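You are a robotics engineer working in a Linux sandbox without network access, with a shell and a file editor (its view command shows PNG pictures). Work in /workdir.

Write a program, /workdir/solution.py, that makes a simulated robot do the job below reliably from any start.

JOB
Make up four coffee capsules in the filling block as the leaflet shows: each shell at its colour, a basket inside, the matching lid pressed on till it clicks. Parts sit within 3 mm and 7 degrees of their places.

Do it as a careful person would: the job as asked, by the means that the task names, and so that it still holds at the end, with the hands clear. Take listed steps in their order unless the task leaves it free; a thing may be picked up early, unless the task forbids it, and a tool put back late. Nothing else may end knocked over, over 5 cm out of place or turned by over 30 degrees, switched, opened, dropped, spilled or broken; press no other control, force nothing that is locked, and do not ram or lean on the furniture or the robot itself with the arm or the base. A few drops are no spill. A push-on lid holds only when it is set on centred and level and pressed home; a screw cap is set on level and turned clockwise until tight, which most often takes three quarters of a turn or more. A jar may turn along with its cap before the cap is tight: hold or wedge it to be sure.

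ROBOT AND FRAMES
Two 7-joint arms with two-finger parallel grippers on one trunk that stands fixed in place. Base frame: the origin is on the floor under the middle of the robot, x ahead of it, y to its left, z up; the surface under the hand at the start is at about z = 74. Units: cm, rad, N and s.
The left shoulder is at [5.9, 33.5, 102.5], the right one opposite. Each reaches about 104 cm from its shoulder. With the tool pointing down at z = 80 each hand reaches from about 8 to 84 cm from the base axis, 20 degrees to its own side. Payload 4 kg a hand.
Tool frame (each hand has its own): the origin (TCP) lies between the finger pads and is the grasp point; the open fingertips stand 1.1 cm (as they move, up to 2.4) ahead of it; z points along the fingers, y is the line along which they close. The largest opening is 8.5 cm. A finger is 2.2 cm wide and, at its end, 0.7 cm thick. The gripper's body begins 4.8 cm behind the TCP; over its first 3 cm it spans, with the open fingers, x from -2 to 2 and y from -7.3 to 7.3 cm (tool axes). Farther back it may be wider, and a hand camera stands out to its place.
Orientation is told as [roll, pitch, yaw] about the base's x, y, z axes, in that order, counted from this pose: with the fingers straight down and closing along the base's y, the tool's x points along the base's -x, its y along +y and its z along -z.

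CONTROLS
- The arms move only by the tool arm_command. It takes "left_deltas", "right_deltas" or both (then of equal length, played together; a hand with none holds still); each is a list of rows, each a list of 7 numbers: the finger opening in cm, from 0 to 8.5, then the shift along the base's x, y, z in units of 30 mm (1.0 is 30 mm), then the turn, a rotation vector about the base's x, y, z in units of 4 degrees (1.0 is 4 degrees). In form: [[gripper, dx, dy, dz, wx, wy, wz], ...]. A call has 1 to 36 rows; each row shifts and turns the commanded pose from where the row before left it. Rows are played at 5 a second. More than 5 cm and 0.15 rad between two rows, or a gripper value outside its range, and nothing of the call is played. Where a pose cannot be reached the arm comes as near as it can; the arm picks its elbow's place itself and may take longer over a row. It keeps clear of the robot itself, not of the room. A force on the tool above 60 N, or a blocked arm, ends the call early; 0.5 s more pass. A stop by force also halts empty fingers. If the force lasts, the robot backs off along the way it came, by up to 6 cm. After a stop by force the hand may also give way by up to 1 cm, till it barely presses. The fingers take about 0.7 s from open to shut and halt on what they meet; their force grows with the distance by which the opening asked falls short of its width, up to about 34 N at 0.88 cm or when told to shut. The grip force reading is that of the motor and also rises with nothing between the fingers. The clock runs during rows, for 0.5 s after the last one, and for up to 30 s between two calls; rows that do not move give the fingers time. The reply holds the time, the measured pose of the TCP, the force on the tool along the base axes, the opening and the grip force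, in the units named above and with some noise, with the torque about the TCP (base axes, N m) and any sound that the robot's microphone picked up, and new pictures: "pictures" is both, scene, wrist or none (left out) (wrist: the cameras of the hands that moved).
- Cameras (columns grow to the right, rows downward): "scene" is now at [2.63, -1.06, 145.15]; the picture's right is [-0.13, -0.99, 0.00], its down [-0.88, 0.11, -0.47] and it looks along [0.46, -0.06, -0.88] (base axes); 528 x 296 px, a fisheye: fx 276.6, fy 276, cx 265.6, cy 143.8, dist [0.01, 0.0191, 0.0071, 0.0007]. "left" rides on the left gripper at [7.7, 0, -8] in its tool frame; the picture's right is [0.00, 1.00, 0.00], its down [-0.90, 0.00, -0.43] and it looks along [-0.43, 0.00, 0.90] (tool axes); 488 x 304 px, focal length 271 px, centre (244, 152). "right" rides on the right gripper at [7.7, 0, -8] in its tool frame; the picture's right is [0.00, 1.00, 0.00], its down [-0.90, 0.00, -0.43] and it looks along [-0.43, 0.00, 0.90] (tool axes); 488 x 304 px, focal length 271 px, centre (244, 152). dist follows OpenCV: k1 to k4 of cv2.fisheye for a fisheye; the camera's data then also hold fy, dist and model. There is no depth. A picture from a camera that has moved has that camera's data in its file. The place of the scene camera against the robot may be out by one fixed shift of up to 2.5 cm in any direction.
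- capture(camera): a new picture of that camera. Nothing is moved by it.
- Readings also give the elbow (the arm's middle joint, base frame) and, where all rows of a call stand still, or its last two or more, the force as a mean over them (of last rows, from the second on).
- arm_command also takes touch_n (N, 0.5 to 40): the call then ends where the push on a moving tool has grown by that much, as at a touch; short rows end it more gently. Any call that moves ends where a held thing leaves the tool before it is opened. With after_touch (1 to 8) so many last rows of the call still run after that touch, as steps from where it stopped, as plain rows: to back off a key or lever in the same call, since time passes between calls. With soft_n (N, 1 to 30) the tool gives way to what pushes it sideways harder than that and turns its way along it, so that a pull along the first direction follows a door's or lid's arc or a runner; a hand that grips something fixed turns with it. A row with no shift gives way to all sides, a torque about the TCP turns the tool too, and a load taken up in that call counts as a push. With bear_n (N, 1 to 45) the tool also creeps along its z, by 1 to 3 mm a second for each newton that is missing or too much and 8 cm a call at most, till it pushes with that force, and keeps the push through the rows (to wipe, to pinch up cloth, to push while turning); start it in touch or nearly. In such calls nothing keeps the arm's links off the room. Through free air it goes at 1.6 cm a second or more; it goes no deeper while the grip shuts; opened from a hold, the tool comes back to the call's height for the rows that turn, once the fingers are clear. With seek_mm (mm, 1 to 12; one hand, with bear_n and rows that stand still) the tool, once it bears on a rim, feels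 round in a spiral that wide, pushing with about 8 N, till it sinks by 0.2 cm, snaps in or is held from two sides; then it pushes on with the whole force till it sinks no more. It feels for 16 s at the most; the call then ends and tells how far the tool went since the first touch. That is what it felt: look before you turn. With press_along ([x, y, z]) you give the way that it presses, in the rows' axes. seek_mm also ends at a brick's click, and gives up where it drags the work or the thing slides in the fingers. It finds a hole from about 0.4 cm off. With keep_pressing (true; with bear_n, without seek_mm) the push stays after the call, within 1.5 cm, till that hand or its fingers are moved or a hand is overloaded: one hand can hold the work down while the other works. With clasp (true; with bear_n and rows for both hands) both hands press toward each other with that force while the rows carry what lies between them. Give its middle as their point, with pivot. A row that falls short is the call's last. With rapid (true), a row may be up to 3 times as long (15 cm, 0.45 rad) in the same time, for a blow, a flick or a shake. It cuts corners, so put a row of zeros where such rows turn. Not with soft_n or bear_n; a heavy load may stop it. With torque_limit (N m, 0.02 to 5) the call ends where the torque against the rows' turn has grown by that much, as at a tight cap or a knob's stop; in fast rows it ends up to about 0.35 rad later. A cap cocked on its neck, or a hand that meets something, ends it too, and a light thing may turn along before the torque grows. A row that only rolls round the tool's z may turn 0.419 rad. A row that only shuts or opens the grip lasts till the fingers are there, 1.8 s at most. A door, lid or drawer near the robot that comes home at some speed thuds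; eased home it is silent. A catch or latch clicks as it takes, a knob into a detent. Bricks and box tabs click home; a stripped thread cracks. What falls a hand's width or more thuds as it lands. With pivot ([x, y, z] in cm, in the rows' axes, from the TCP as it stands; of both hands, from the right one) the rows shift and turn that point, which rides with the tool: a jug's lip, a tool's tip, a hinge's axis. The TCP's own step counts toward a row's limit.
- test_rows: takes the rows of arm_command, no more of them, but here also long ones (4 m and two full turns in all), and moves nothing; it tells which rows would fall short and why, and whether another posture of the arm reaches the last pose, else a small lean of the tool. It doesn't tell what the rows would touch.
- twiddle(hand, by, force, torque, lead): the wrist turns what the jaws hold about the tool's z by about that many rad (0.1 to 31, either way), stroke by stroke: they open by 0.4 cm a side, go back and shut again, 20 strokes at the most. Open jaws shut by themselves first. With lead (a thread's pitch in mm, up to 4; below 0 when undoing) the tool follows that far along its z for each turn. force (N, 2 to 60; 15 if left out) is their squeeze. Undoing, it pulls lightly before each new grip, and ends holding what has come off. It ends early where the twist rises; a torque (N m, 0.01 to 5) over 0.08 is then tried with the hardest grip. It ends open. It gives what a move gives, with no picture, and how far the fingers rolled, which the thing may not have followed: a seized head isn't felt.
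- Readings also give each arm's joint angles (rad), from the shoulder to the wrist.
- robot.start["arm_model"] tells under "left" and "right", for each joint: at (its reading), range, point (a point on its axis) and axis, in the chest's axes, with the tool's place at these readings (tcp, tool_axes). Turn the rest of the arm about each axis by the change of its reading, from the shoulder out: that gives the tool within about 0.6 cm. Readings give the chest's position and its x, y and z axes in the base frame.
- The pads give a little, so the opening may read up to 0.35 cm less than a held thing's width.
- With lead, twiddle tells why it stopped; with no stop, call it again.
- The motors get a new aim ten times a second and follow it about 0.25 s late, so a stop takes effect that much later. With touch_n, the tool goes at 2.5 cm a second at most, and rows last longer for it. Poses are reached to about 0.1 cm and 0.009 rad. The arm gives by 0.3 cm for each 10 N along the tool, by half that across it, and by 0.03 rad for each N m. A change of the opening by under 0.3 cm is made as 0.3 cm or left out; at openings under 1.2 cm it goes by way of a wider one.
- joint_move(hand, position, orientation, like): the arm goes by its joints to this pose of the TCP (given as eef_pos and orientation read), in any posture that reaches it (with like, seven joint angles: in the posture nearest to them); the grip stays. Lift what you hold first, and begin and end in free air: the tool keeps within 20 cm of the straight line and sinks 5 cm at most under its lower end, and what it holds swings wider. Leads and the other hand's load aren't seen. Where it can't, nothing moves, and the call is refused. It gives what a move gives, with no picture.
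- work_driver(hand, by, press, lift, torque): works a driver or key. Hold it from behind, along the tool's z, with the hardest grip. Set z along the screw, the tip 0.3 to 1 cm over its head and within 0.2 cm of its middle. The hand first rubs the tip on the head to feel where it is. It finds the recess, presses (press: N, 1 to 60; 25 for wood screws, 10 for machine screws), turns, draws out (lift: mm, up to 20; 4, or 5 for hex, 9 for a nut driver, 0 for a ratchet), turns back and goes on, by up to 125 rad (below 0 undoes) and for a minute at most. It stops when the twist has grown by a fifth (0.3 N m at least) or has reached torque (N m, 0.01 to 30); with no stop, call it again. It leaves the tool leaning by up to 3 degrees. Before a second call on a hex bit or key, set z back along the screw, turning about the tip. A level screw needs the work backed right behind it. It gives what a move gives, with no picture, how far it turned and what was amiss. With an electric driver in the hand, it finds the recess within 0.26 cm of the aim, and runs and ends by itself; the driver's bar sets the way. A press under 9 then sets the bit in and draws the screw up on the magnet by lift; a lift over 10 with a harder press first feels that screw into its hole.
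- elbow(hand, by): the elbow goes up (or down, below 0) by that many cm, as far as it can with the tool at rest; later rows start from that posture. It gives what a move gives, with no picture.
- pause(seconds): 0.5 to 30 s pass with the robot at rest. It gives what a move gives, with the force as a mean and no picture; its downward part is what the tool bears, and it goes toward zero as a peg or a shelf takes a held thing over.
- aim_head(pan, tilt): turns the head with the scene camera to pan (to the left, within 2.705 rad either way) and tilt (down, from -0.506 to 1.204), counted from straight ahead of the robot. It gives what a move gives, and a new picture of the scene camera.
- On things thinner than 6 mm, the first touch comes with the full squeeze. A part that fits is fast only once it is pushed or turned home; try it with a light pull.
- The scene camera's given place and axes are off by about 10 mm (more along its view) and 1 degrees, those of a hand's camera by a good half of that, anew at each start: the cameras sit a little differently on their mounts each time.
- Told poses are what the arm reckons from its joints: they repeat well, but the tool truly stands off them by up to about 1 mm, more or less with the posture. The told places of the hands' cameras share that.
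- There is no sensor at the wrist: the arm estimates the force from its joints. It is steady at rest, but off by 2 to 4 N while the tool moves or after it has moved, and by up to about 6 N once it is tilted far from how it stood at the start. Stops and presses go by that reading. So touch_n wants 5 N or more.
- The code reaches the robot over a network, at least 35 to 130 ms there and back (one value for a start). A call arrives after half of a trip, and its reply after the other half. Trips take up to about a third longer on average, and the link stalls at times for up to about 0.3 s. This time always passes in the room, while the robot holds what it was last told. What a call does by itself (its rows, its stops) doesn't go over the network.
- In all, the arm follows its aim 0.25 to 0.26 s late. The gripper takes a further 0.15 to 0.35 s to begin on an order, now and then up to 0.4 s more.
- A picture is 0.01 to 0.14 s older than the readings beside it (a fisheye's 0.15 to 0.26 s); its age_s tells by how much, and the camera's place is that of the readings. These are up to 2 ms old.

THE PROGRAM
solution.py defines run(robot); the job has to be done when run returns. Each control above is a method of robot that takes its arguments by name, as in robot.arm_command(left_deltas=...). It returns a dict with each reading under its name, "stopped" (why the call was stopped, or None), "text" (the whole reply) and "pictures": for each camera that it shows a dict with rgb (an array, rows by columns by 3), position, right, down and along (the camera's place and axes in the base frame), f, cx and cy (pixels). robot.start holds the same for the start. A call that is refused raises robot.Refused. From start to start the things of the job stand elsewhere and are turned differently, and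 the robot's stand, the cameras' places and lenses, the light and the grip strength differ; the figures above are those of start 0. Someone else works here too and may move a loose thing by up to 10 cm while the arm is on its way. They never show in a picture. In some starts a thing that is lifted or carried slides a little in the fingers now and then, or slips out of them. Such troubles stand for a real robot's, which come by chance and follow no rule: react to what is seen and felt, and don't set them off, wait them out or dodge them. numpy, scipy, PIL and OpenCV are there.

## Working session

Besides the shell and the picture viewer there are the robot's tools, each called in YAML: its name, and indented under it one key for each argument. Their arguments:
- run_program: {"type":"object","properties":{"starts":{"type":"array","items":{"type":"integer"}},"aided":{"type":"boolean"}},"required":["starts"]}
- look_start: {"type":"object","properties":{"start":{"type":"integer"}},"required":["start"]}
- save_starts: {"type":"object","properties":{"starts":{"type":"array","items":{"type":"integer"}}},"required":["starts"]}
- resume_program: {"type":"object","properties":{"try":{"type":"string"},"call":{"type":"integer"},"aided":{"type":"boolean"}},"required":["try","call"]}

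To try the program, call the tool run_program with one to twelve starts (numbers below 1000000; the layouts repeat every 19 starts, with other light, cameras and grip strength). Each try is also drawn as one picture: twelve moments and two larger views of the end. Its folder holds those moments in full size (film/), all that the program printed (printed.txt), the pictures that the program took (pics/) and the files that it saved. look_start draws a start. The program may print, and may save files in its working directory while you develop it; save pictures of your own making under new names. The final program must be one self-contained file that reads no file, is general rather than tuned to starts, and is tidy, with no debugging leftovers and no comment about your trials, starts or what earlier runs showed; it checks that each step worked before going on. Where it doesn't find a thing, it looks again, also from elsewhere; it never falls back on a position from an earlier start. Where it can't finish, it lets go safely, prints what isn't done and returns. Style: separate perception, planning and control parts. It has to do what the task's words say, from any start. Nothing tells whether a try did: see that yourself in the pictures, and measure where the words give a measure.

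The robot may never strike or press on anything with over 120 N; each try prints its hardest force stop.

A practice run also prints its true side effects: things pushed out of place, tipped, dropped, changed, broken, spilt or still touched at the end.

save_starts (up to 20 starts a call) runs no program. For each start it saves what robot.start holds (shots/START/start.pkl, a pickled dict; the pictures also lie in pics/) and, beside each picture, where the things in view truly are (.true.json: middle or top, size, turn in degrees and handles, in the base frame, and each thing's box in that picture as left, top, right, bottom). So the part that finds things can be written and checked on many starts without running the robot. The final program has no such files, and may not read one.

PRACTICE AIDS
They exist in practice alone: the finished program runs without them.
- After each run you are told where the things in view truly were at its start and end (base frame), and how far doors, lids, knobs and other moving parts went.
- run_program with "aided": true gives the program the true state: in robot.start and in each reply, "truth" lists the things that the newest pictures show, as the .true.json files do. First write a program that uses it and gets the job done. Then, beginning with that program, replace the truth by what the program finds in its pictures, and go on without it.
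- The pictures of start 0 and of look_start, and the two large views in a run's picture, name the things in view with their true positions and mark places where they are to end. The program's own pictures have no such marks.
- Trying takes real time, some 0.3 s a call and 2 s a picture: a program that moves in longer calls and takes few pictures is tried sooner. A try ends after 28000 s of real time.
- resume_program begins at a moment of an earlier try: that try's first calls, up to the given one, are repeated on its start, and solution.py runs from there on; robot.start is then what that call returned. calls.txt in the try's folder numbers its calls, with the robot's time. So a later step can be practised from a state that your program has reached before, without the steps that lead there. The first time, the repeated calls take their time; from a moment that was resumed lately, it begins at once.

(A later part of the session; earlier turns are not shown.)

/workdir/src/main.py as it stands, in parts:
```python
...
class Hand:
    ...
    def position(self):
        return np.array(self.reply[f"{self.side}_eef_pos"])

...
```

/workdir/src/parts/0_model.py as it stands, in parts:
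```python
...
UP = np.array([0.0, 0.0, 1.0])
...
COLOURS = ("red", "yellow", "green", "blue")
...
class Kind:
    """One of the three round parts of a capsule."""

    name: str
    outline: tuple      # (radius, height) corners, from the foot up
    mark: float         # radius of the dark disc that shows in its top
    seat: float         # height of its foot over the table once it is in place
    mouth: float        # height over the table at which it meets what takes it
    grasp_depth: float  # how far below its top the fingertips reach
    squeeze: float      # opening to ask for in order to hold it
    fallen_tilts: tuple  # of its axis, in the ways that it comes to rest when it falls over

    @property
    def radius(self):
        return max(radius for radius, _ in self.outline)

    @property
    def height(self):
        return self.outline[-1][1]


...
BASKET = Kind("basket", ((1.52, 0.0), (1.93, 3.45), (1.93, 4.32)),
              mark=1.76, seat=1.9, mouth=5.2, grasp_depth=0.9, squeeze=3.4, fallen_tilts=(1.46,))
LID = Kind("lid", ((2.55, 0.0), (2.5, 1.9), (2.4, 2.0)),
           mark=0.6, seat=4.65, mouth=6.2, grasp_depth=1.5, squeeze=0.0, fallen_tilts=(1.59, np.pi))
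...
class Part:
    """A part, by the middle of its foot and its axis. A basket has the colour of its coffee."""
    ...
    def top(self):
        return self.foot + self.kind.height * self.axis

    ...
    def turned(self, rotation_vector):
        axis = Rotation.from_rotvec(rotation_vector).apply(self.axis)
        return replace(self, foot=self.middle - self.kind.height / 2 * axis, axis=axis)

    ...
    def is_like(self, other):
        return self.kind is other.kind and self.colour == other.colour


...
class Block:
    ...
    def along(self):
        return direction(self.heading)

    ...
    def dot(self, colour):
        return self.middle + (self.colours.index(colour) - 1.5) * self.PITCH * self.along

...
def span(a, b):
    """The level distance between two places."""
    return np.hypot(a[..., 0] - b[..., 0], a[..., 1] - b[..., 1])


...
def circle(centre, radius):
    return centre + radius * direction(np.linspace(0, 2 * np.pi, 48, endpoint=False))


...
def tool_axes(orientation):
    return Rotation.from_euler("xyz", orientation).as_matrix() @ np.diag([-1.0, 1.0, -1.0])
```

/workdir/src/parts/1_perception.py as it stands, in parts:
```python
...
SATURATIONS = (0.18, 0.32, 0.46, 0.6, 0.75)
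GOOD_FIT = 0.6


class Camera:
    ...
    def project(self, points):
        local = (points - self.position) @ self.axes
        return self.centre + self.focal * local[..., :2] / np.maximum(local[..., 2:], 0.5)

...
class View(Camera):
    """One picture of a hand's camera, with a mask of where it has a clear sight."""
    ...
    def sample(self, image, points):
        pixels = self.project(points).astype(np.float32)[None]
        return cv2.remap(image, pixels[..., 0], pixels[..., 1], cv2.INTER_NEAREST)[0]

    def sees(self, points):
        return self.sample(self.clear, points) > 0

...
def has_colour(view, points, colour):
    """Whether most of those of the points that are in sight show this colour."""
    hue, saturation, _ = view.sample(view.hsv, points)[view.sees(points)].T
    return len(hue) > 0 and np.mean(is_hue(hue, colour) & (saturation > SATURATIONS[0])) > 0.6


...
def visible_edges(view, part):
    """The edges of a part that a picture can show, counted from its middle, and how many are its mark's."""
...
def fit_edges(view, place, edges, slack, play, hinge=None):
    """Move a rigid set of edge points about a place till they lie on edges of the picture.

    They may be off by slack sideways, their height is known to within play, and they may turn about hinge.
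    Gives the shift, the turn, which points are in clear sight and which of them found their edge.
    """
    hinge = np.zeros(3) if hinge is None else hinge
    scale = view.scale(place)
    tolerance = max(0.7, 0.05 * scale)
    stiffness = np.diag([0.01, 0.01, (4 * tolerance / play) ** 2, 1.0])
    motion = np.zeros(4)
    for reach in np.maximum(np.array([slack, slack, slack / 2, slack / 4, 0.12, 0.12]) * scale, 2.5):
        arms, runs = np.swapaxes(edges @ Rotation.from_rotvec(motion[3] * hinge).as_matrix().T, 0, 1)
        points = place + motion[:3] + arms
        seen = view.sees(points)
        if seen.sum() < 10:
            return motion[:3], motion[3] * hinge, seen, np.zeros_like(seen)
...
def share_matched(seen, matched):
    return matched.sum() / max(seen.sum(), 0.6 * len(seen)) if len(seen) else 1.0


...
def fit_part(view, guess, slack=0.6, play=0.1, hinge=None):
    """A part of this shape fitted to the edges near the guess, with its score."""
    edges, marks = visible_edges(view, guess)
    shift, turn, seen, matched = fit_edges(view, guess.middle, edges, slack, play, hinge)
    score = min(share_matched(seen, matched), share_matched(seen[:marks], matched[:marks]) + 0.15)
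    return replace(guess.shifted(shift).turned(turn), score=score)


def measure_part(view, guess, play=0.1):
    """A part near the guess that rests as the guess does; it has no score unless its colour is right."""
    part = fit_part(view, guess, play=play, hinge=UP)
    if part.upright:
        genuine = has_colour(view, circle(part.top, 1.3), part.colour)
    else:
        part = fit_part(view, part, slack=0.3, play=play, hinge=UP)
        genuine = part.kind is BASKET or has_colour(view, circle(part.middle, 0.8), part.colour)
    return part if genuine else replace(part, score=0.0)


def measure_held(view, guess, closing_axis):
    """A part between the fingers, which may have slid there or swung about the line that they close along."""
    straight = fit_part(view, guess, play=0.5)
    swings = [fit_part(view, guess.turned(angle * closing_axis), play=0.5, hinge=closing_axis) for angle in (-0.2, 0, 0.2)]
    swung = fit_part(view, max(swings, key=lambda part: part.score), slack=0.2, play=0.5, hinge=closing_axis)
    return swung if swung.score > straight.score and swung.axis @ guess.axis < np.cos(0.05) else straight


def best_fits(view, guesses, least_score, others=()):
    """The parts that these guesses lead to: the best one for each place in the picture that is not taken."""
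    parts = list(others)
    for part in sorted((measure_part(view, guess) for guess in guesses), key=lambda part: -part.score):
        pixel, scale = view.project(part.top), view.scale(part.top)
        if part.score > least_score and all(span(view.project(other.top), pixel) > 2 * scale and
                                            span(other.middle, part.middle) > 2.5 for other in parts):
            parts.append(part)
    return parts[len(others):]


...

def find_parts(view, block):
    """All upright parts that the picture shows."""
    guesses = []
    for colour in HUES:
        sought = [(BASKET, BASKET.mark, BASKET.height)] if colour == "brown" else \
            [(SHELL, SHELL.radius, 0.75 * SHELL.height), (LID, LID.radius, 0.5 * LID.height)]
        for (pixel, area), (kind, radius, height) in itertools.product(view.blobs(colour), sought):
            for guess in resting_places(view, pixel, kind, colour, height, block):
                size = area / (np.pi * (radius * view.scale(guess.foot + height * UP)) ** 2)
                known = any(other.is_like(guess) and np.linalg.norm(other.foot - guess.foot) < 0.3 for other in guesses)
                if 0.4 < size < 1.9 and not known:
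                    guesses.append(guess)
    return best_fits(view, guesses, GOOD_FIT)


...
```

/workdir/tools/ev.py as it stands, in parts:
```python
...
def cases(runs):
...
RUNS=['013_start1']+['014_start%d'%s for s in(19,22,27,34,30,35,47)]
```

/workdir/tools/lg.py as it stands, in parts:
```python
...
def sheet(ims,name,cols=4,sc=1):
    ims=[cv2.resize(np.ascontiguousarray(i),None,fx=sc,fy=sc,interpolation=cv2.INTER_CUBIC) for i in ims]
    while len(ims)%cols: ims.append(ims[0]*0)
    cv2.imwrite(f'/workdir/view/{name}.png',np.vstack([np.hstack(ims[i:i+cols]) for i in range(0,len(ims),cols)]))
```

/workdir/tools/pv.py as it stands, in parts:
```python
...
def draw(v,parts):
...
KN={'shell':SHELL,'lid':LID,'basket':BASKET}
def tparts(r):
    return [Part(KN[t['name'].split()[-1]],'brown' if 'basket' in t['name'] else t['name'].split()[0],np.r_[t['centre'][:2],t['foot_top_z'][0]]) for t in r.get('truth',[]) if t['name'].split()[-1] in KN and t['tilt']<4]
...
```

```bash
cd /workdir && python - <<'E'
import re
p='src/parts/1_perception.py';s=open(p).read()
old=s[s.index('def measure_part('):s.index('def best_fits(')]
new='''def measure_part(view, guess, play=0.1):
    """A part near the guess that rests as the guess does; it has no score unless its colour is right."""
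    part = fit_part(view, guess, play=play, hinge=UP if guess.lying else None)
    if guess.lying:
        part = fit_part(view, part, slack=0.3, play=play, hinge=UP)
    if part.upright:
        genuine = has_colour(view, circle(part.top, 1.3), part.colour)
    else:
        genuine = part.kind is BASKET or has_colour(view, circle(part.middle, 0.8), part.colour)
    return part if genuine else replace(part, score=0.0)


def measure_held(view, guess, closing_axis):
    """A part between the fingers, which may have slid there or swung about the line that they close along."""
    straight = fit_part(view, fit_part(view, guess, play=0.5), slack=0.2, play=0.5)
    swings = [fit_part(view, guess.turned(angle * closing_axis), play=0.5, hinge=closing_axis) for angle in (-0.2, 0, 0.2)]
    swung = fit_part(view, max(swings, key=lambda part: part.score), slack=0.2, play=0.5, hinge=closing_axis)
    return swung if swung.score > straight.score + 0.05 and swung.axis @ guess.axis < np.cos(0.05) else straight


'''
s=s.replace(old,new);open(p,'w').write(s)
p='src/parts/0_model.py';s=open(p).read()
s=s.replace('''    @property
    def heading(self):
        """The level direction in which the top''','''    @property
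    def lying(self):
        return abs(self.tilt - np.pi / 2) < 1.0

    @property
    def heading(self):
        """The level direction in which the top''')
open(p,'w').write(s)
E
cat > tools/mkp.sh <<'E'
#!/bin/bash
cd /workdir; cat src/parts/[01]_*.py > src/main.py
E
chmod +x tools/mkp.sh; tools/mkp.sh; time python tools/ev1.py
```

```text
TILT 014_start19 136 blue shell put/measure_load/look 12.0 0.68
TILT 014_start19 138 blue shell put/measure_load/look 9.4 0.82
TILT 014_start30 151 blue shell put/measure_load/look 6.0 0.58
('in_place', 'basket', 'absent') 77 score [0. 0. 0. 0. 0.] mean [0. 0. 0.] sd [0. 0. 0.]
('in_place', 'basket', 'there') 62 score [0.84 0.86 0.89 0.94 0.97] mean [ 0.    0.02 -0.02] sd [0.09 0.05 0.04]
('in_place', 'lid', 'absent') 67 score [0. 0. 0. 0. 0.] mean [0. 0. 0.] sd [0. 0. 0.]
('in_place', 'lid', 'there') 31 score [0.88 0.89 0.94 0.99 1.  ] mean [-0.03  0.03 -0.12] sd [0.09 0.04 0.05]
('in_place', 'shell', 'absent') 34 score [0. 0. 0. 0. 0.] mean [0. 0. 0.] sd [0. 0. 0.]
('in_place', 'shell', 'there') 65 score [0.68 0.83 0.92 0.97 0.99] mean [0.01 0.03 0.02] sd [0.08 0.05 0.04]
('measure_load', 'basket', 'there') 62 score [0.84 0.9  0.96 0.99 1.  ] mean [-0.    0.02  0.01] sd [0.07 0.05 0.04]
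('measure_load', 'lid', 'there') 98 score [0.94 0.95 0.99 1.   1.  ] mean [-0.01  0.02 -0.03] sd [0.08 0.05 0.04]
('measure_load', 'shell', 'absent') 2 score [0.68 0.69 0.75 0.81 0.82] mean [0. 0. 0.] sd [0. 0. 0.]
('measure_load', 'shell', 'there') 68 score [0.58 0.72 0.88 0.94 0.95] mean [-0.07  0.02 -0.07] sd [0.15 0.04 0.09]
('still_there', 'basket', 'there') 64 score [0.68 0.72 0.84 0.94 0.96] mean [0.   0.02 0.  ] sd [0.08 0.04 0.05]
('still_there', 'lid', 'there') 74 score [0.   0.76 0.93 0.99 1.  ] mean [ 0.02  0.03 -0.01] sd [0.08 0.05 0.03]
('still_there', 'shell', 'absent') 1 score [0. 0. 0. 0. 0.] mean [0. 0. 0.] sd [0. 0. 0.]
('still_there', 'shell', 'there') 66 score [0.66 0.75 0.89 0.95 0.96] mean [-0.01  0.03 -0.01] sd [0.09 0.05 0.03]
('tilt', 'basket', '') 62 score [0.88 0.9  0.96 0.99 1.  ] mean [-0.1] sd [0.19]
('tilt', 'lid', '') 98 score [0.94 0.96 0.99 1.   1.  ] mean [0.26] sd [0.33]
('tilt', 'shell', '') 70 score [0.49 0.57 0.87 0.93 0.97] mean [-1.17] sd [2.23]
013_start1 101 green shell pick/still_there/look 0.66 0.66 [-0.02 -0.03  0.02]
013_start1 121 blue shell pick/still_there/look 0.67 0.67 [-0.01 -0.02 -0.02]
014_start19 196 green basket pick/still_there/look 0.68 0.68 [-0.05  0.03 -0.09]
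014_start34 168 yellow basket pick/still_there/look 0.69 0.69 [-0.05 -0.09 -0.03]
014_start30 151 blue shell put/measure_load/look 0.58 0.44 [-0.77 -0.51  0.5 ]
014_start30 153 blue shell put/measure_load/look 0.63 0.62 [ 0.12  0.07 -0.18]
014_start47 133 blue shell put/measure_load/look 0.67 0.68 [ 0.2  -0.05 -0.23]
014_start47 139 blue shell look_at_pocket/look/look 0.68 0.68 [ 0.04 -0.01 -0.06]
014_start47 525 red lid pick/still_there/look 0.68 0.68 [-0.04 -0.01 -0.03]
014_start47 697 yellow lid pick/still_there/look 0.0 0.95 [ 0.1  -0.06 -0.06]
014_start47 735 green lid pick/still_there/look 0.0 0.94 [-0.03 -0.02  0.06]
014_start47 737 green lid pick/still_there/look 0.0 0.95 [ 0.01 -0.04  0.  ]
real	0m38.670s
user	0m38.878s
sys	0m1.024s
```

```bash
cd /workdir && cat > /tmp/a.py <<'E'
import sys;sys.path[:0]=['tools','src']
from ev import *
want={('014_start30',151),('014_start30',153),('014_start47',133),('014_start47',697),('014_start47',735),('014_start19',136)}
ims=[]
for run,i,t,side,r,m,b in cases(['014_start19','014_start30','014_start47']):
    if (run,i) in want:
        for who,kn,col,foot,sunk,k in r.get('meas',[]):
            v=View(r,side,m);g=Part(KN[kn],col,foot,sunk=sunk)
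            p=measure_held(v,g,tool_axes(r[side+'_orientation'])[:,1]) if who=='measure_load' else fit_part(v,g)
            print(run,i,kn,col,np.median(v.sample(v.hsv,circle(p.top,1.3)),0))
            c=(v.project(p.middle)*2).astype(int);im=draw(v,[p]);im=cv2.copyMakeBorder(im,200,200,200,200,0);ims.append(im[c[1]+200-170:c[1]+200+170,c[0]+200-170:c[0]+200+170])
sheet(ims,'a',3)
E
python /tmp/a.py
```

```text
014_start19 136 shell blue [222.77   0.98   0.13]
014_start30 151 shell blue [219.59   0.99   0.15]
014_start30 153 shell blue [220.91   0.99   0.14]
014_start47 133 shell blue [222.53   0.97   0.17]
014_start47 697 lid yellow [33.77  0.29  0.99]
014_start47 735 lid green [66.47  0.26  0.67]
```

View /workdir/view/a.png

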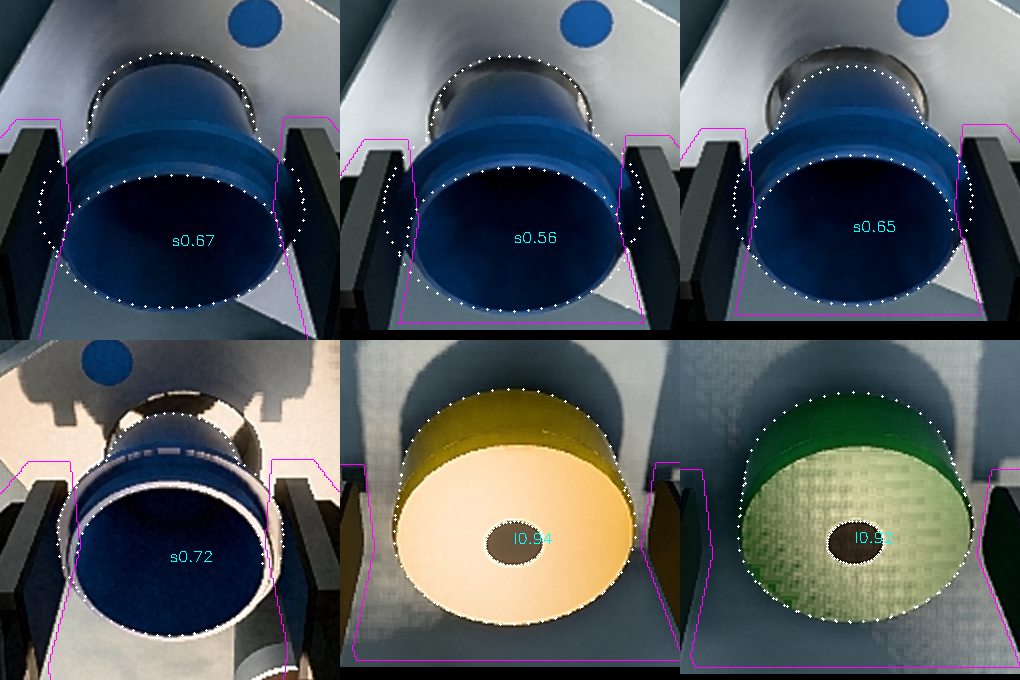

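```bash
cd /workdir && cat > /tmp/a.py <<'E'
import sys;sys.path[:0]=['tools','src']
from ev import *
want={('014_start30',151),('014_start30',153),('014_start47',133),('013_start1',101),('014_start19',196),('014_start47',139)}
ims=[]
for run,i,t,side,r,m,b in cases(['013_start1','014_start19','014_start30','014_start47']):
    if (run,i) in want:
        for who,kn,col,foot,sunk,k in r.get('meas',[])[:1]:
            v=View(r,side,m);g=[p for p in tparts(r) if p.kind.name==kn and np.linalg.norm(p.foot-foot)<1][0];g=replace(g,sunk=sunk)
            E,n=visible_edges(v,g);sh,_,seen,mt=fit_edges(v,g.middle,E,.2,k.get('play',.1))
            print(run,i,kn,col,sh,share_matched(seen,mt),share_matched(seen[:n],mt[:n]))
            S=3;im=cv2.resize(v.picture['rgb'][:,:,::-1].copy(),None,fx=S,fy=S,interpolation=cv2.INTER_CUBIC);im=(255*(im/255)**.6).astype(np.uint8)
            for q,s_,m_ in zip(v.project(g.middle+sh+E[:,0]),seen,mt):
                if s_:cv2.circle(im,tuple(int(x) for x in np.round(q*S+1)),2,(0,255,0) if m_ else (0,0,255),-1)
            c=(v.project(g.middle)*S).astype(int);im=cv2.copyMakeBorder(im,300,300,300,300,0);ims.append(im[c[1]+300-220:c[1]+300+220,c[0]+300-220:c[0]+300+220])
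sheet(ims,'a',3)
E
python /tmp/a.py
```

```text
013_start1 101 shell green [-0.01 -0.02 -0.01] 0.7222222222222222 1.0
014_start19 196 basket brown [-0.14  0.03  0.01] 0.8529411764705882 1.0
014_start30 151 shell blue [-0.03 -0.   -0.09] 0.573170731707317 0.2916666666666667
014_start30 153 shell blue [ 0.11  0.06 -0.16] 0.6385542168674698 0.875
014_start47 133 shell blue [ 0.17 -0.   -0.17] 0.7088607594936709 0.7272727272727273
014_start47 139 shell blue [ 0.04 -0.01 -0.06] 0.7 1.0
```

View /workdir/view/a.png

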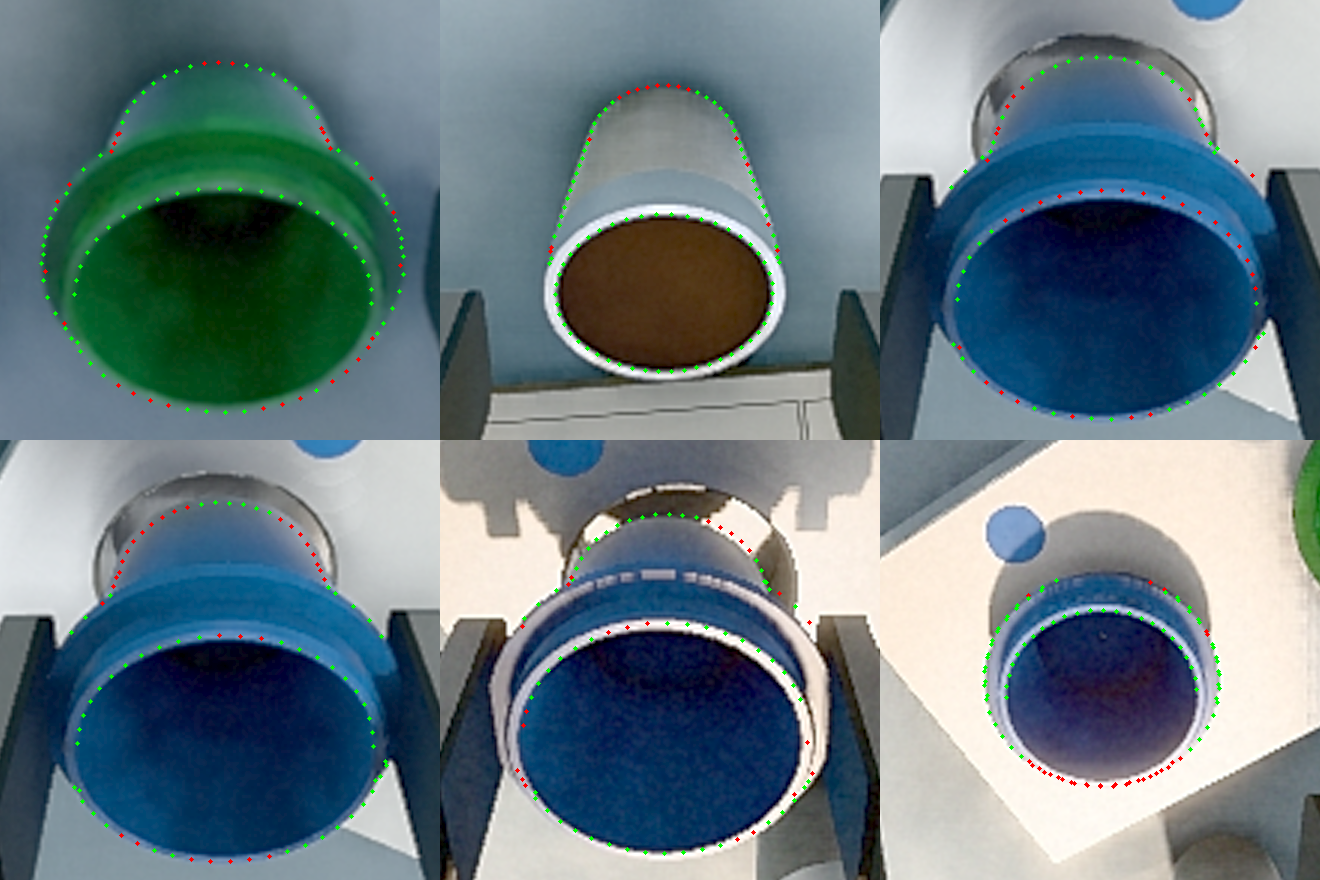

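```bash
cd /workdir && python - <<'E'
p='src/parts/1_perception.py';s=open(p).read()
s=s.replace('GOOD_FIT = 0.6\n','FAIR_FIT, GOOD_FIT, FINE_FIT = 0.45, 0.6, 0.75   # enough to confirm a part, to find one, to tell its tilt\n')
old=s[s.index('def measure_part('):s.index('def best_fits(')]
new='''def is_genuine(view, part):
    """Whether the picture shows the part's colour where it should. A lid's top may glare, so its wall counts too."""
    if not part.upright:
        return part.kind is BASKET or has_colour(view, circle(part.middle, 0.8), part.colour)
    wall = circle(part.middle, part.kind.radius)
    near_wall = wall[np.argsort(span(wall, view.position))[:14]]
    return has_colour(view, circle(part.top, 1.3), part.colour) or part.kind is LID and has_colour(view, near_wall, part.colour)


def measure_part(view, guess, play=0.1):
    """A part near the guess that rests as the guess does; it has no score unless its colour is right."""
    hinge = UP if guess.lying else None
    part = fit_part(view, guess, play=play, hinge=hinge)
    if guess.lying:
        part = fit_part(view, part, slack=0.3, play=play, hinge=hinge)
    return part if is_genuine(view, part) else replace(part, score=0.0)


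def measure_held(view, guess, closing_axis):
    """A part between the fingers, which may have slid there or swung about the line that they close along."""
    straight = fit_part(view, fit_part(view, guess, play=0.5), slack=0.2, play=0.5)
    swings = [fit_part(view, guess.turned(angle * closing_axis), play=0.5, hinge=closing_axis) for angle in (-0.2, 0, 0.2)]
    swung = fit_part(view, max(swings, key=lambda part: part.score), slack=0.2, play=0.5, hinge=closing_axis)
    has_swung = swung.score > max(straight.score + 0.05, FINE_FIT) and swung.axis @ guess.axis < np.cos(0.05)
    return swung if has_swung else straight


'''
s=s.replace(old,new)
s=s.replace('''def find_parts(view, block):
    """All upright parts that the picture shows."""
    guesses = []
''','''def find_parts(view, block, expected=()):
    """All upright parts that the picture shows, sought by their colours and where they are expected."""
    guesses = [part for part in expected if part.upright and view.sees(part.top[None])[0]]
''')
open(p,'w').write(s)
E
tools/mkp.sh
cat > tools/ev2.py <<'E'
import sys;sys.path[:0]=['tools','src']
from ev import *
R=defaultdict(list);miss=[];fp=[];T=0;n=0
for run,i,t,side,r,m,b in cases(sys.argv[1:] or RUNS):
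    if 'load' in t or 'still' in t or 'calib' in t or 'locate' in t: continue
    v=View(r,side,m);t0=time.time();P=find_parts(v,b);T+=time.time()-t0;n+=1
    TP=tparts(r);what='lookout' if v.position[2]>105 else 'close'
    for q in TP:
        if not v.sees(np.vstack([circle(q.top,q.kind.radius),circle(q.foot,q.kind.radius)])).all(): continue
        if any(o is not q and span(o.foot,q.foot)<1 and o.top[2]>q.top[2] for o in TP): continue
        got=[p for p in P if p.is_like(q) and np.linalg.norm(p.foot-q.foot)<1]
        R[what,q.kind.name].append([bool(got),got[0].score if got else np.nan,span(got[0].foot,q.foot) if got else np.nan])
        if not got: miss.append((run[4:],i,what,q.colour,q.kind.name,q.foot.round(1),round(measure_part(v,replace(q,sunk=q.foot[2]>74.5)).score,2)))
    for p in P:
        if not any(p.is_like(q) and np.linalg.norm(p.foot-q.foot)<1 for q in TP): fp.append((run[4:],i,what,p.colour,p.kind.name,p.foot.round(1),round(p.score,2),[(x['name'],x['centre'],x['tilt']) for x in r['truth'] if np.hypot(*(np.array(x['centre'][:2])-p.foot[:2]))<3.5]))
print(n,T/n)
for k in sorted(R):
    a=np.array(R[k],float);print(k,len(a),'recall %.3f'%a[:,0].mean(),'score',np.nanpercentile(a[:,1],[5,50]),'err',np.nanpercentile(a[:,2],[50,95,100]))
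print('miss',len(miss))
for x in miss[::max(1,len(miss)//25)]:print(*x)
print('fp',len(fp))
for x in fp[:20]:print(*x)
E
(python tools/ev1.py | grep -v "^('tilt" > /tmp/e1.txt &) ; time python tools/ev2.py; cat /tmp/e1.txt | cut -c1-150
```

```text
385 0.23586161786859686
('close', 'basket') 226 recall 0.978 score [0.72 0.89] err [0.1  0.15 0.21]
('close', 'lid') 135 recall 1.000 score [0.84 0.94] err [0.09 0.15 0.2 ]
('close', 'shell') 161 recall 0.988 score [0.7  0.89] err [0.09 0.16 0.18]
('lookout', 'basket') 99 recall 0.869 score [0.63 0.75] err [0.13 0.27 0.3 ]
('lookout', 'lid') 71 recall 0.972 score [0.81 0.92] err [0.11 0.19 0.29]
('lookout', 'shell') 61 recall 0.820 score [0.62 0.85] err [0.11 0.23 0.24]
miss 33
start1 26 lookout red shell [64.7 36.4 74. ] 0.15
start1 26 lookout green shell [77.5 41.4 74. ] 0.36
start1 26 lookout blue shell [43.7 33.2 74. ] 0.58
start1 28 lookout brown basket [74.9 28.3 74. ] 0.0
start1 51 close green shell [77.5 41.4 74. ] 0.51
start1 94 close brown basket [70.  13.9 74. ] 0.45
start1 114 close brown basket [70.  13.9 74. ] 0.56
start1 182 close brown basket [76.   6.4 74. ] 0.46
start19 191 close brown basket [72.8 -2.4 74. ] 0.55
start22 26 lookout brown basket [68.2 -2.1 74. ] 0.52
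start27 45 lookout red shell [65.4 14.6 74. ] 0.36
start27 47 lookout brown basket [68.4  6.1 74. ] 0.59
start27 47 lookout brown basket [68.4 -2.3 74. ] 0.56
start34 26 lookout brown basket [74.7  5.7 74. ] 0.5
start34 28 lookout brown basket [74.7  5.7 74. ] 0.45
start34 161 close brown basket [76.9 -3.6 74. ] 0.7
start30 468 lookout brown basket [49.1 -3.6 75.9] 0.53
start30 468 lookout yellow lid [38.4 11.8 77.2] 1.0
start30 472 lookout brown basket [49.1 -3.6 75.9] 0.56
start30 472 lookout yellow lid [38.4 11.8 77.2] 1.0
start35 26 lookout red shell [65.4 41.  74. ] 0.48
start35 26 lookout brown basket [65.4 29.6 74. ] 0.58
start35 26 lookout brown basket [59.1  6.2 74. ] 0.59
start35 26 lookout blue shell [56.5 52.5 74. ] 0.52
start35 77 lookout blue shell [56.5 52.5 74. ] 0.57
start47 26 lookout red shell [68.3 15.8 74. ] 0.32
start47 26 lookout brown basket [76.3  5.1 74. ] 0.36
start47 186 close blue shell [ 55.1 -16.7  75.6] 0.57
start47 221 lookout brown basket [54.6 -9.2 75.9] 0.55
start47 225 lookout blue shell [ 55.1 -16.7  75.6] 0.28
start47 231 lookout brown basket [53.9  5.9 75.9] 0.59
start47 231 lookout blue shell [ 55.1 -16.7  75.6] 0.4
start47 236 lookout blue shell [ 55.1 -16.7  75.6] 0.52
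fp 0
TILT 014_start19 138 blue shell put/measure_load/look 9.4 0.82
('in_place', 'basket', 'absent') 77 score [0. 0. 0. 0. 0.] mean [0. 0. 0.] sd [0. 0. 0.]
('in_place', 'basket', 'there') 62 score [0.84 0.86 0.89 0.94 0.97] mean [ 0.    0.02 -0.02] sd [0.09 0.05 0.04]
('in_place', 'lid', 'absent') 67 score [0.   0.   0.   0.15 0.21] mean [0. 0. 0.] sd [0. 0. 0.]
('in_place', 'lid', 'there') 31 score [0.88 0.89 0.94 0.99 1.  ] mean [-0.03  0.03 -0.12] sd [0.09 0.04 0.05]
('in_place', 'shell', 'absent') 34 score [0. 0. 0. 0. 0.] mean [0. 0. 0.] sd [0. 0. 0.]
('in_place', 'shell', 'there') 65 score [0.68 0.83 0.92 0.97 0.99] mean [0.01 0.03 0.02] sd [0.08 0.05 0.04]
('measure_load', 'basket', 'there') 62 score [0.84 0.9  0.96 0.99 1.  ] mean [-0.    0.02  0.01] sd [0.07 0.05 0.04]
('measure_load', 'lid', 'there') 98 score [0.94 0.95 0.99 1.   1.  ] mean [-0.01  0.02 -0.03] sd [0.08 0.05 0.04]
('measure_load', 'shell', 'absent') 2 score [0.48 0.5  0.65 0.8  0.82] mean [0. 0. 0.] sd [0. 0. 0.]
('measure_load', 'shell', 'there') 68 score [0.48 0.72 0.88 0.94 0.95] mean [-0.08  0.02 -0.08] sd [0.09 0.04 0.06]
('still_there', 'basket', 'there') 64 score [0.68 0.72 0.84 0.94 0.96] mean [0.   0.02 0.  ] sd [0.08 0.04 0.05]
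('still_there', 'lid', 'there') 74 score [0.68 0.86 0.93 0.99 1.  ] mean [ 0.02  0.03 -0.01] sd [0.08 0.05 0.03]
('still_there', 'shell', 'absent') 1 score [0. 0. 0. 0. 0.] mean [0. 0. 0.] sd [0. 0. 0.]
('still_there', 'shell', 'there') 66 score [0.66 0.75 0.89 0.95 0.96] mean [-0.01  0.03 -0.01] sd [0.09 0.05 0.03]
013_start1 101 green shell pick/still_there/look 0.66 0.66 [-0.02 -0.03  0.02]
013_start1 121 blue shell pick/still_there/look 0.67 0.67 [-0.01 -0.02 -0.02]
014_start19 196 green basket pick/still_there/look 0.68 0.68 [-0.05  0.03 -0.09]
014_start34 168 yellow basket pick/still_there/look 0.69 0.69 [-0.05 -0.09 -0.03]
014_start30 151 blue shell put/measure_load/look 0.48 0.44 [-0.01  0.01 -0.1 ]
014_start30 153 blue shell put/measure_load/look 0.63 0.62 [ 0.12  0.07 -0.18]
014_start47 133 blue shell put/measure_load/look 0.67 0.68 [ 0.2  -0.05 -0.23]
014_start47 139 blue shell look_at_pocket/look/look 0.68 0.68 [ 0.04 -0.01 -0.06]
014_start47 525 red lid pick/still_there/look 0.68 0.68 [-0.04 -0.01 -0.03]
real	1m39.908s
user	1m39.494s
sys	0m1.748s
```

```bash
cd /workdir && cat > /tmp/a.py <<'E'
import sys;sys.path[:0]=['tools','src']
from ev import *
want={('013_start1',26):[(64.7,36.4),(77.5,41.4)],('013_start1',28):[(74.9,28.3)],('014_start27',45):[(65.4,14.6)],('014_start47',26):[(68.3,15.8),(76.3,5.1)],('014_start47',225):[(55.1,-16.7)],('013_start1',94):[(70,13.9)]}
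ims=[]
for run,i,t,side,r,m,b in cases(['013_start1','014_start27','014_start47']):
    for xy in want.get((run,i),[]):
            v=View(r,side,m);g=[p for p in tparts(r) if span(p.foot,np.array(xy))<1][0];g=replace(g,sunk=g.foot[2]>74.5)
            E,n=visible_edges(v,g);sh,_,seen,mt=fit_edges(v,g.middle,E,.6,.1)
            print(run,i,g.kind.name,g.colour,sh,share_matched(seen,mt),share_matched(seen[:n],mt[:n]),np.median(v.sample(v.hsv,circle(g.top,1.3)),0))
            S=6;im=cv2.resize(v.picture['rgb'][:,:,::-1].copy(),None,fx=S,fy=S,interpolation=cv2.INTER_CUBIC);im=(255*(im/255)**.8).astype(np.uint8)
            for q,s_,m_ in zip(v.project(g.middle+sh+E[:,0]),seen,mt):
                if s_:cv2.circle(im,tuple(int(x) for x in np.round(q*S+2.5)),1,(0,255,0) if m_ else (0,0,255),-1)
            c=(v.project(g.middle)*S).astype(int);im=cv2.copyMakeBorder(im,300,300,300,300,0);ims.append(im[c[1]+300-150:c[1]+300+150,c[0]+300-150:c[0]+300+150])
sheet(ims,'a',4)
E
python /tmp/a.py
```

```text
013_start1 26 shell red [ 0.02 -0.01 -0.  ] 0.7636363636363637 0.0 [358.6    0.99   0.25]
013_start1 26 shell green [ 0.01 -0.03 -0.  ] 0.8214285714285714 0.20833333333333334 [128.98   0.95   0.18]
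013_start1 28 basket brown [ 0.11  0.08 -0.  ] 0.6857142857142857 0.9791666666666666 [13.04  0.41  0.16]
013_start1 94 basket brown [-0.08 -0.06  0.01] 0.4519230769230769 0.4791666666666667 [22.02  0.68  0.17]
014_start27 45 shell red [-0.04  0.19 -0.  ] 0.7181818181818181 0.20833333333333334 [359.61   0.98   0.46]
014_start47 26 shell red [-0.04 -0.08 -0.  ] 0.6181818181818182 0.16666666666666666 [1.04 0.97 0.26]
014_start47 26 basket brown [ 0.11 -0.03 -0.  ] 0.4380952380952381 0.20833333333333334 [23.96  0.47  0.43]
014_start47 225 shell blue [ 0.01  0.05 -0.  ] 0.6666666666666666 0.125 [238.22   0.63   0.2 ]
```

View /workdir/view/a.png

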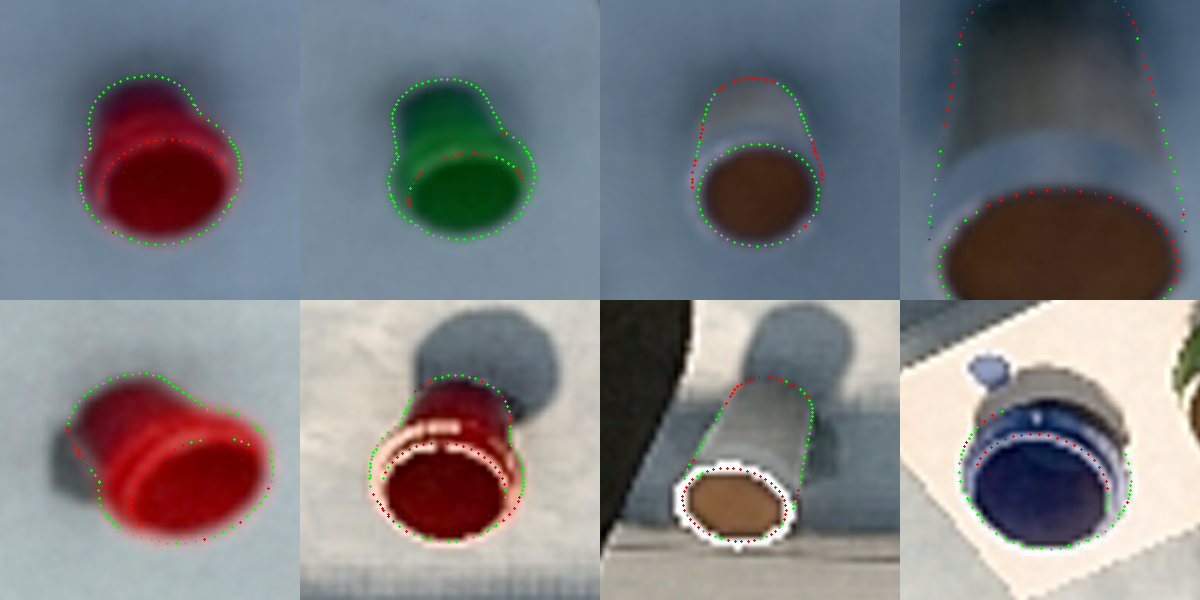

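```bash
cd /workdir && python - <<'E'
p='src/parts/1_perception.py';s=open(p).read()
s=s.replace('''    score = min(share_matched(seen, matched), share_matched(seen[:marks], matched[:marks]) + 0.15)
''','''    score = share_matched(seen, matched)
    if guess.kind is LID:
        score = min(score, share_matched(seen[:marks], matched[:marks]) + 0.15)
''')
s=s.replace("tolerance = max(0.7, 0.05 * scale)","tolerance = max(0.85, 0.05 * scale)")
s=s.replace("return best_fits(view, guesses, GOOD_FIT)\n","return best_fits(view, guesses, FAIR_FIT)\n")
open(p,'w').write(s)
E
tools/mkp.sh; (python tools/ev1.py | grep -v "^('tilt" > /tmp/e1.txt &) ; time python tools/ev2.py; cat /tmp/e1.txt | cut -c1-150
```

```text
385 0.2480513436453683
('close', 'basket') 226 recall 0.996 score [0.77 0.9 ] err [0.1  0.15 0.22]
('close', 'lid') 135 recall 1.000 score [0.87 0.95] err [0.09 0.15 0.2 ]
('close', 'shell') 161 recall 1.000 score [0.73 0.92] err [0.09 0.16 0.18]
('lookout', 'basket') 99 recall 0.980 score [0.63 0.78] err [0.13 0.27 0.3 ]
('lookout', 'lid') 71 recall 0.972 score [0.85 0.93] err [0.11 0.19 0.28]
('lookout', 'shell') 61 recall 0.984 score [0.68 0.9 ] err [0.1  0.22 0.24]
miss 6
start1 28 lookout brown basket [74.9 28.3 74. ] 0.0
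start34 26 lookout brown basket [74.7  5.7 74. ] 0.66
start34 161 close brown basket [76.9 -3.6 74. ] 0.81
start30 468 lookout yellow lid [38.4 11.8 77.2] 1.0
start30 472 lookout yellow lid [38.4 11.8 77.2] 1.0
start47 231 lookout blue shell [ 55.1 -16.7  75.6] 0.58
fp 16
start22 24 lookout blue shell [ 67.3 -11.4  74. ] 0.47 [('blue capsule lid', [69.1, -12.8, 75.0], 0)]
start27 45 lookout yellow lid [85.1 -2.  74. ] 0.5 []
start27 138 close green shell [53.3 -3.4 75.6] 0.47 [('filling block', [52.9, -0.6, 75.7], 0), ('green capsule shell', [53.4, -4.4, 77.4], 0)]
start27 234 close green shell [53.3 -3.4 75.6] 0.46 [('filling block', [52.9, -0.6, 75.7], 0), ('green capsule shell', [53.4, -4.4, 77.4], 0), ('filled coffee basket', [53.5, -4.4, 78.0], 0)]
start34 26 lookout blue lid [69.1 25.7 74. ] 0.51 []
start34 163 close yellow lid [102.9   2.   74. ] 0.53 []
start34 369 close blue shell [ 60.3 -13.7  75.6] 0.46 [('blue capsule shell', [61.3, -14.5, 77.4], 0), ('filled coffee basket', [61.3, -14.5, 78.0], 0)]
start30 24 lookout blue shell [41.6 31.1 74. ] 0.46 []
start30 95 close red shell [49.7 18.1 75.6] 0.47 [('red capsule shell', [50.5, 19.2, 77.4], 0)]
start30 428 close blue shell [48.3 -2.2 75.6] 0.53 [('filled coffee basket', [49.1, -3.6, 78.0], 0), ('blue capsule shell', [49.1, -3.5, 77.4], 0)]
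start30 472 lookout yellow lid [38.9 12.1 74. ] 0.59 [('yellow capsule shell', [38.4, 11.9, 75.8], 0), ('filled coffee basket', [38.3, 11.9, 76.4], 0), ('yellow capsule lid', [38.4, 11.8, 78.2], 0)]
start47 28 lookout blue lid [65.6 17.1 74. ] 0.46 [('red capsule shell', [68.3, 15.8, 75.8], 0)]
start47 47 lookout blue lid [77.6 -5.3 74. ] 0.52 []
start47 74 close yellow shell [40.3  6.2 74. ] 0.51 [('yellow capsule shell', [39.4, 6.8, 75.8], 0)]
start47 199 close blue lid [78.1 -7.7 74. ] 0.52 []
start47 219 close blue lid [78.2 -7.8 74. ] 0.62 []
TILT 014_start19 138 blue shell put/measure_load/look 9.4 0.82
('in_place', 'basket', 'absent') 77 score [0. 0. 0. 0. 0.] mean [0. 0. 0.] sd [0. 0. 0.]
('in_place', 'basket', 'there') 62 score [0.85 0.87 0.9  0.95 0.97] mean [ 0.    0.02 -0.01] sd [0.09 0.05 0.05]
('in_place', 'lid', 'absent') 67 score [0.   0.   0.   0.15 0.21] mean [0. 0. 0.] sd [0. 0. 0.]
('in_place', 'lid', 'there') 31 score [0.88 0.89 0.95 0.99 1.  ] mean [-0.03  0.03 -0.12] sd [0.09 0.04 0.05]
('in_place', 'shell', 'absent') 34 score [0. 0. 0. 0. 0.] mean [0. 0. 0.] sd [0. 0. 0.]
('in_place', 'shell', 'there') 65 score [0.71 0.85 0.95 0.99 1.  ] mean [0.01 0.03 0.02] sd [0.08 0.05 0.04]
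('measure_load', 'basket', 'there') 62 score [0.84 0.9  0.96 0.99 1.  ] mean [-0.    0.02  0.01] sd [0.07 0.05 0.04]
('measure_load', 'lid', 'there') 98 score [0.94 0.95 0.99 1.   1.  ] mean [-0.01  0.02 -0.03] sd [0.08 0.05 0.04]
('measure_load', 'shell', 'absent') 2 score [0.57 0.59 0.69 0.8  0.82] mean [0. 0. 0.] sd [0. 0. 0.]
('measure_load', 'shell', 'there') 68 score [0.59 0.72 0.88 0.94 0.95] mean [-0.08  0.02 -0.08] sd [0.09 0.04 0.06]
('still_there', 'basket', 'there') 64 score [0.68 0.72 0.84 0.94 0.96] mean [0.   0.02 0.  ] sd [0.08 0.04 0.05]
('still_there', 'lid', 'there') 74 score [0.68 0.86 0.93 0.99 1.  ] mean [ 0.02  0.03 -0.01] sd [0.08 0.05 0.03]
('still_there', 'shell', 'absent') 1 score [0. 0. 0. 0. 0.] mean [0. 0. 0.] sd [0. 0. 0.]
('still_there', 'shell', 'there') 66 score [0.66 0.75 0.89 0.95 0.96] mean [-0.01  0.03 -0.01] sd [0.09 0.05 0.03]
013_start1 101 green shell pick/still_there/look 0.66 0.66 [-0.02 -0.03  0.02]
013_start1 121 blue shell pick/still_there/look 0.67 0.67 [-0.01 -0.02 -0.02]
014_start19 196 green basket pick/still_there/look 0.68 0.68 [-0.05  0.03 -0.09]
014_start34 168 yellow basket pick/still_there/look 0.69 0.69 [-0.05 -0.09 -0.03]
014_start30 151 blue shell put/measure_load/look 0.59 0.66 [-0.01  0.01 -0.1 ]
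014_start30 153 blue shell put/measure_load/look 0.63 0.62 [ 0.12  0.07 -0.18]
014_start47 133 blue shell put/measure_load/look 0.67 0.68 [ 0.2  -0.05 -0.23]
014_start47 525 red lid pick/still_there/look 0.68 0.68 [-0.04 -0.01 -0.03]
real	1m44.428s
user	1m44.294s
sys	0m1.950s
```

```bash
cd /workdir && cat > /tmp/a.py <<'E'
import sys;sys.path[:0]=['tools','src']
from ev import *
R=defaultdict(list)
for run,i,t,side,r,m,b in cases(RUNS):
    if 'load' in t: continue
    v=View(r,side,m);TP=tparts(r)
    for q in TP:
        if not v.sees(np.vstack([circle(q.top,q.kind.radius),circle(q.foot,q.kind.radius)])).all(): continue
        if any(o is not q and span(o.foot,q.foot)<1 and o.top[2]>q.top[2] for o in TP): continue
        wall = circle(q.middle, q.kind.radius);nw = wall[np.argsort(span(wall, v.position))[:14]]
        c=[np.median(v.sample(v.hsv,x),0) for x in ([circle(q.top,1.3)]+([nw] if q.kind is LID else []))]
        h=max(c,key=lambda x:x[1]);R[q.colour,q.kind.name].append([(h[0]+60)%360-60,h[1],h[2]])
    for c in COLOURS:
        if v.sees(circle(b.dot(c),1)).all() and 'calib' in t:
            h=np.median(v.sample(v.hsv,circle(b.dot(c),.3)),0);R[c,'dot'].append([(h[0]+60)%360-60,h[1],h[2]])
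for k in sorted(R):
    a=np.array(R[k]);print(k,len(a),'hue',np.percentile(a[:,0],[0,2,50,98,100]).round(),'sat',np.percentile(a[:,1],[0,2,10,50]))
E
python /tmp/a.py; grep -v "^    [MP]" runs/014_start6/trace.txt | cut -c1-170 | tail -32 | head -20
```

```text
('blue', 'dot') 76 hue [-20. 209. 213. 223. 266.] sat [0.07 0.2  0.46 0.78]
('blue', 'lid') 137 hue [207. 208. 210. 213. 216.] sat [0.64 0.78 0.86 0.93]
('blue', 'shell') 90 hue [210. 210. 215. 244. 249.] sat [0.49 0.51 0.67 0.98]
('brown', 'basket') 608 hue [-57.  17.  27.  29.  30.] sat [0.39 0.47 0.58 0.7 ]
('green', 'dot') 108 hue [ 88.  98. 122. 136. 150.] sat [0.21 0.23 0.32 0.59]
('green', 'lid') 101 hue [117. 122. 137. 150. 150.] sat [0.48 0.54 0.58 0.76]
('green', 'shell') 88 hue [ 90. 114. 124. 130. 132.] sat [0.9  0.94 0.95 0.97]
('red', 'dot') 86 hue [-10. -10.  -1.   2.   4.] sat [0.66 0.69 0.74 0.82]
('red', 'lid') 129 hue [-13. -10.  -2.  82. 183.] sat [0.58 0.73 0.8  0.89]
('red', 'shell') 72 hue [ -2.  -2.  -1.   3. 180.] sat [0.96 0.97 0.98 0.99]
('yellow', 'dot') 100 hue [41. 43. 47. 50. 53.] sat [0.59 0.66 0.74 0.87]
('yellow', 'lid') 141 hue [43. 45. 48. 50. 50.] sat [0.64 0.72 0.75 0.93]
('yellow', 'shell') 87 hue [38. 39. 44. 46. 46.] sat [0.79 0.95 0.98 0.99]
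22 37.1 travel/rise/go l [60.68, 16.81, 85.76] [-0.002, 0.003, 2.904] F [-1.2, 1.3, -0.6] gap 8.5 0.1  
23 42.7 prepare/travel/go l [37.92, 24.08, 109.64] [-0.002, -0.006, 0.014] F [-0.3, 0.0, -2.2] gap 8.5 0.0  
24 43.5 prepare/look/look l [37.9, 24.09, 109.67] [-0.002, -0.004, 0.016] F [-0.4, 0.2, -2.2] gap 8.5 0.1  
25 45.8 prepare/travel/go l [55.92, 24.03, 109.62] [0.0, -0.002, 0.113] F [-1.4, -0.5, -2.3] gap 8.5 0.0  
26 46.5 prepare/look/look l [55.87, 24.03, 109.66] [0.0, -0.004, 0.113] F [-1.5, -0.7, -2.5] gap 8.5 0.0  
27 49.7 travel/park/go l [35.83, 48.07, 99.64] [-0.003, -0.002, 0.747] F [0.4, -0.6, 0.2] gap 8.5 0.0  
28 55.3 calibrate_camera/travel/go r [61.27, 6.12, 83.89] [-0.002, -0.005, 0.22] F [-0.3, -0.5, -0.8] gap 8.5 0.1  
29 56.8 prepare/calibrate_camera/look r [61.24, 6.25, 83.88] [-0.002, -0.005, 0.222] F [0.5, -1.4, -1.4] gap 8.5 0.1  
30 57.7 travel/rise/go r [61.18, 6.19, 85.78] [-0.002, -0.005, 0.22] F [1.1, -0.8, -1.3] gap 8.5 0.0  
31 59.3 calibrate_camera/travel/go r [60.22, 20.15, 85.8] [-0.005, -0.303, 0.375] F [0.5, 0.1, -1.8] gap 8.5 0.1  
32 60.1 prepare/calibrate_camera/look r [60.17, 20.14, 85.85] [-0.002, -0.304, 0.375] F [0.3, 0.1, -2.0] gap 8.5 0.0  
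33 66.0 travel/park/go r [35.88, -47.88, 99.85] [-0.002, -0.002, -0.756] F [0.9, 0.4, -1.2] gap 8.5 0.0  
34 69.9 locate_block/travel/go l [39.9, 4.0, 109.63] [0.002, 0.0, -0.417] F [-0.3, 0.7, -0.9] gap 8.5 0.1  
35 70.7 calibrate_camera/locate_block/look l [39.93, 4.05, 109.64] [0.002, 0.0, -0.416] F [-0.8, 0.4, -1.0] gap 8.5 0.3  
36 74.7 travel/park/go l [35.91, 48.12, 99.7] [-0.002, 0.001, 0.745] F [-1.2, -1.5, 0.0] gap 8.5 0.1  
37 80.3 calibrate_camera/travel/go r [61.21, 6.32, 83.96] [0.0, -0.002, 0.218] F [-0.4, 1.8, -0.3] gap 8.5 0.2  
38 81.8 prepare/calibrate_camera/look r [61.2, 6.29, 83.87] [0.0, -0.002, 0.218] F [0.1, 0.0, -0.7] gap 8.5 0.0  
39 82.7 travel/rise/go r [61.1, 6.33, 85.8] [0.0, 0.0, 0.218] F [1.8, -1.3, 0.0] gap 8.5 0.1  
40 85.1 calibrate_camera/travel/go r [60.27, 20.17, 85.9] [-0.003, -0.305, 0.374] F [2.1, -0.4, -4.1] gap 8.5 0.0  
41 86.6 prepare/calibrate_camera/look r [60.13, 20.28, 85.82] [-0.004, -0.305, 0.375] F [0.3, -0.4, -4.1] gap 8.5 0.0  
```

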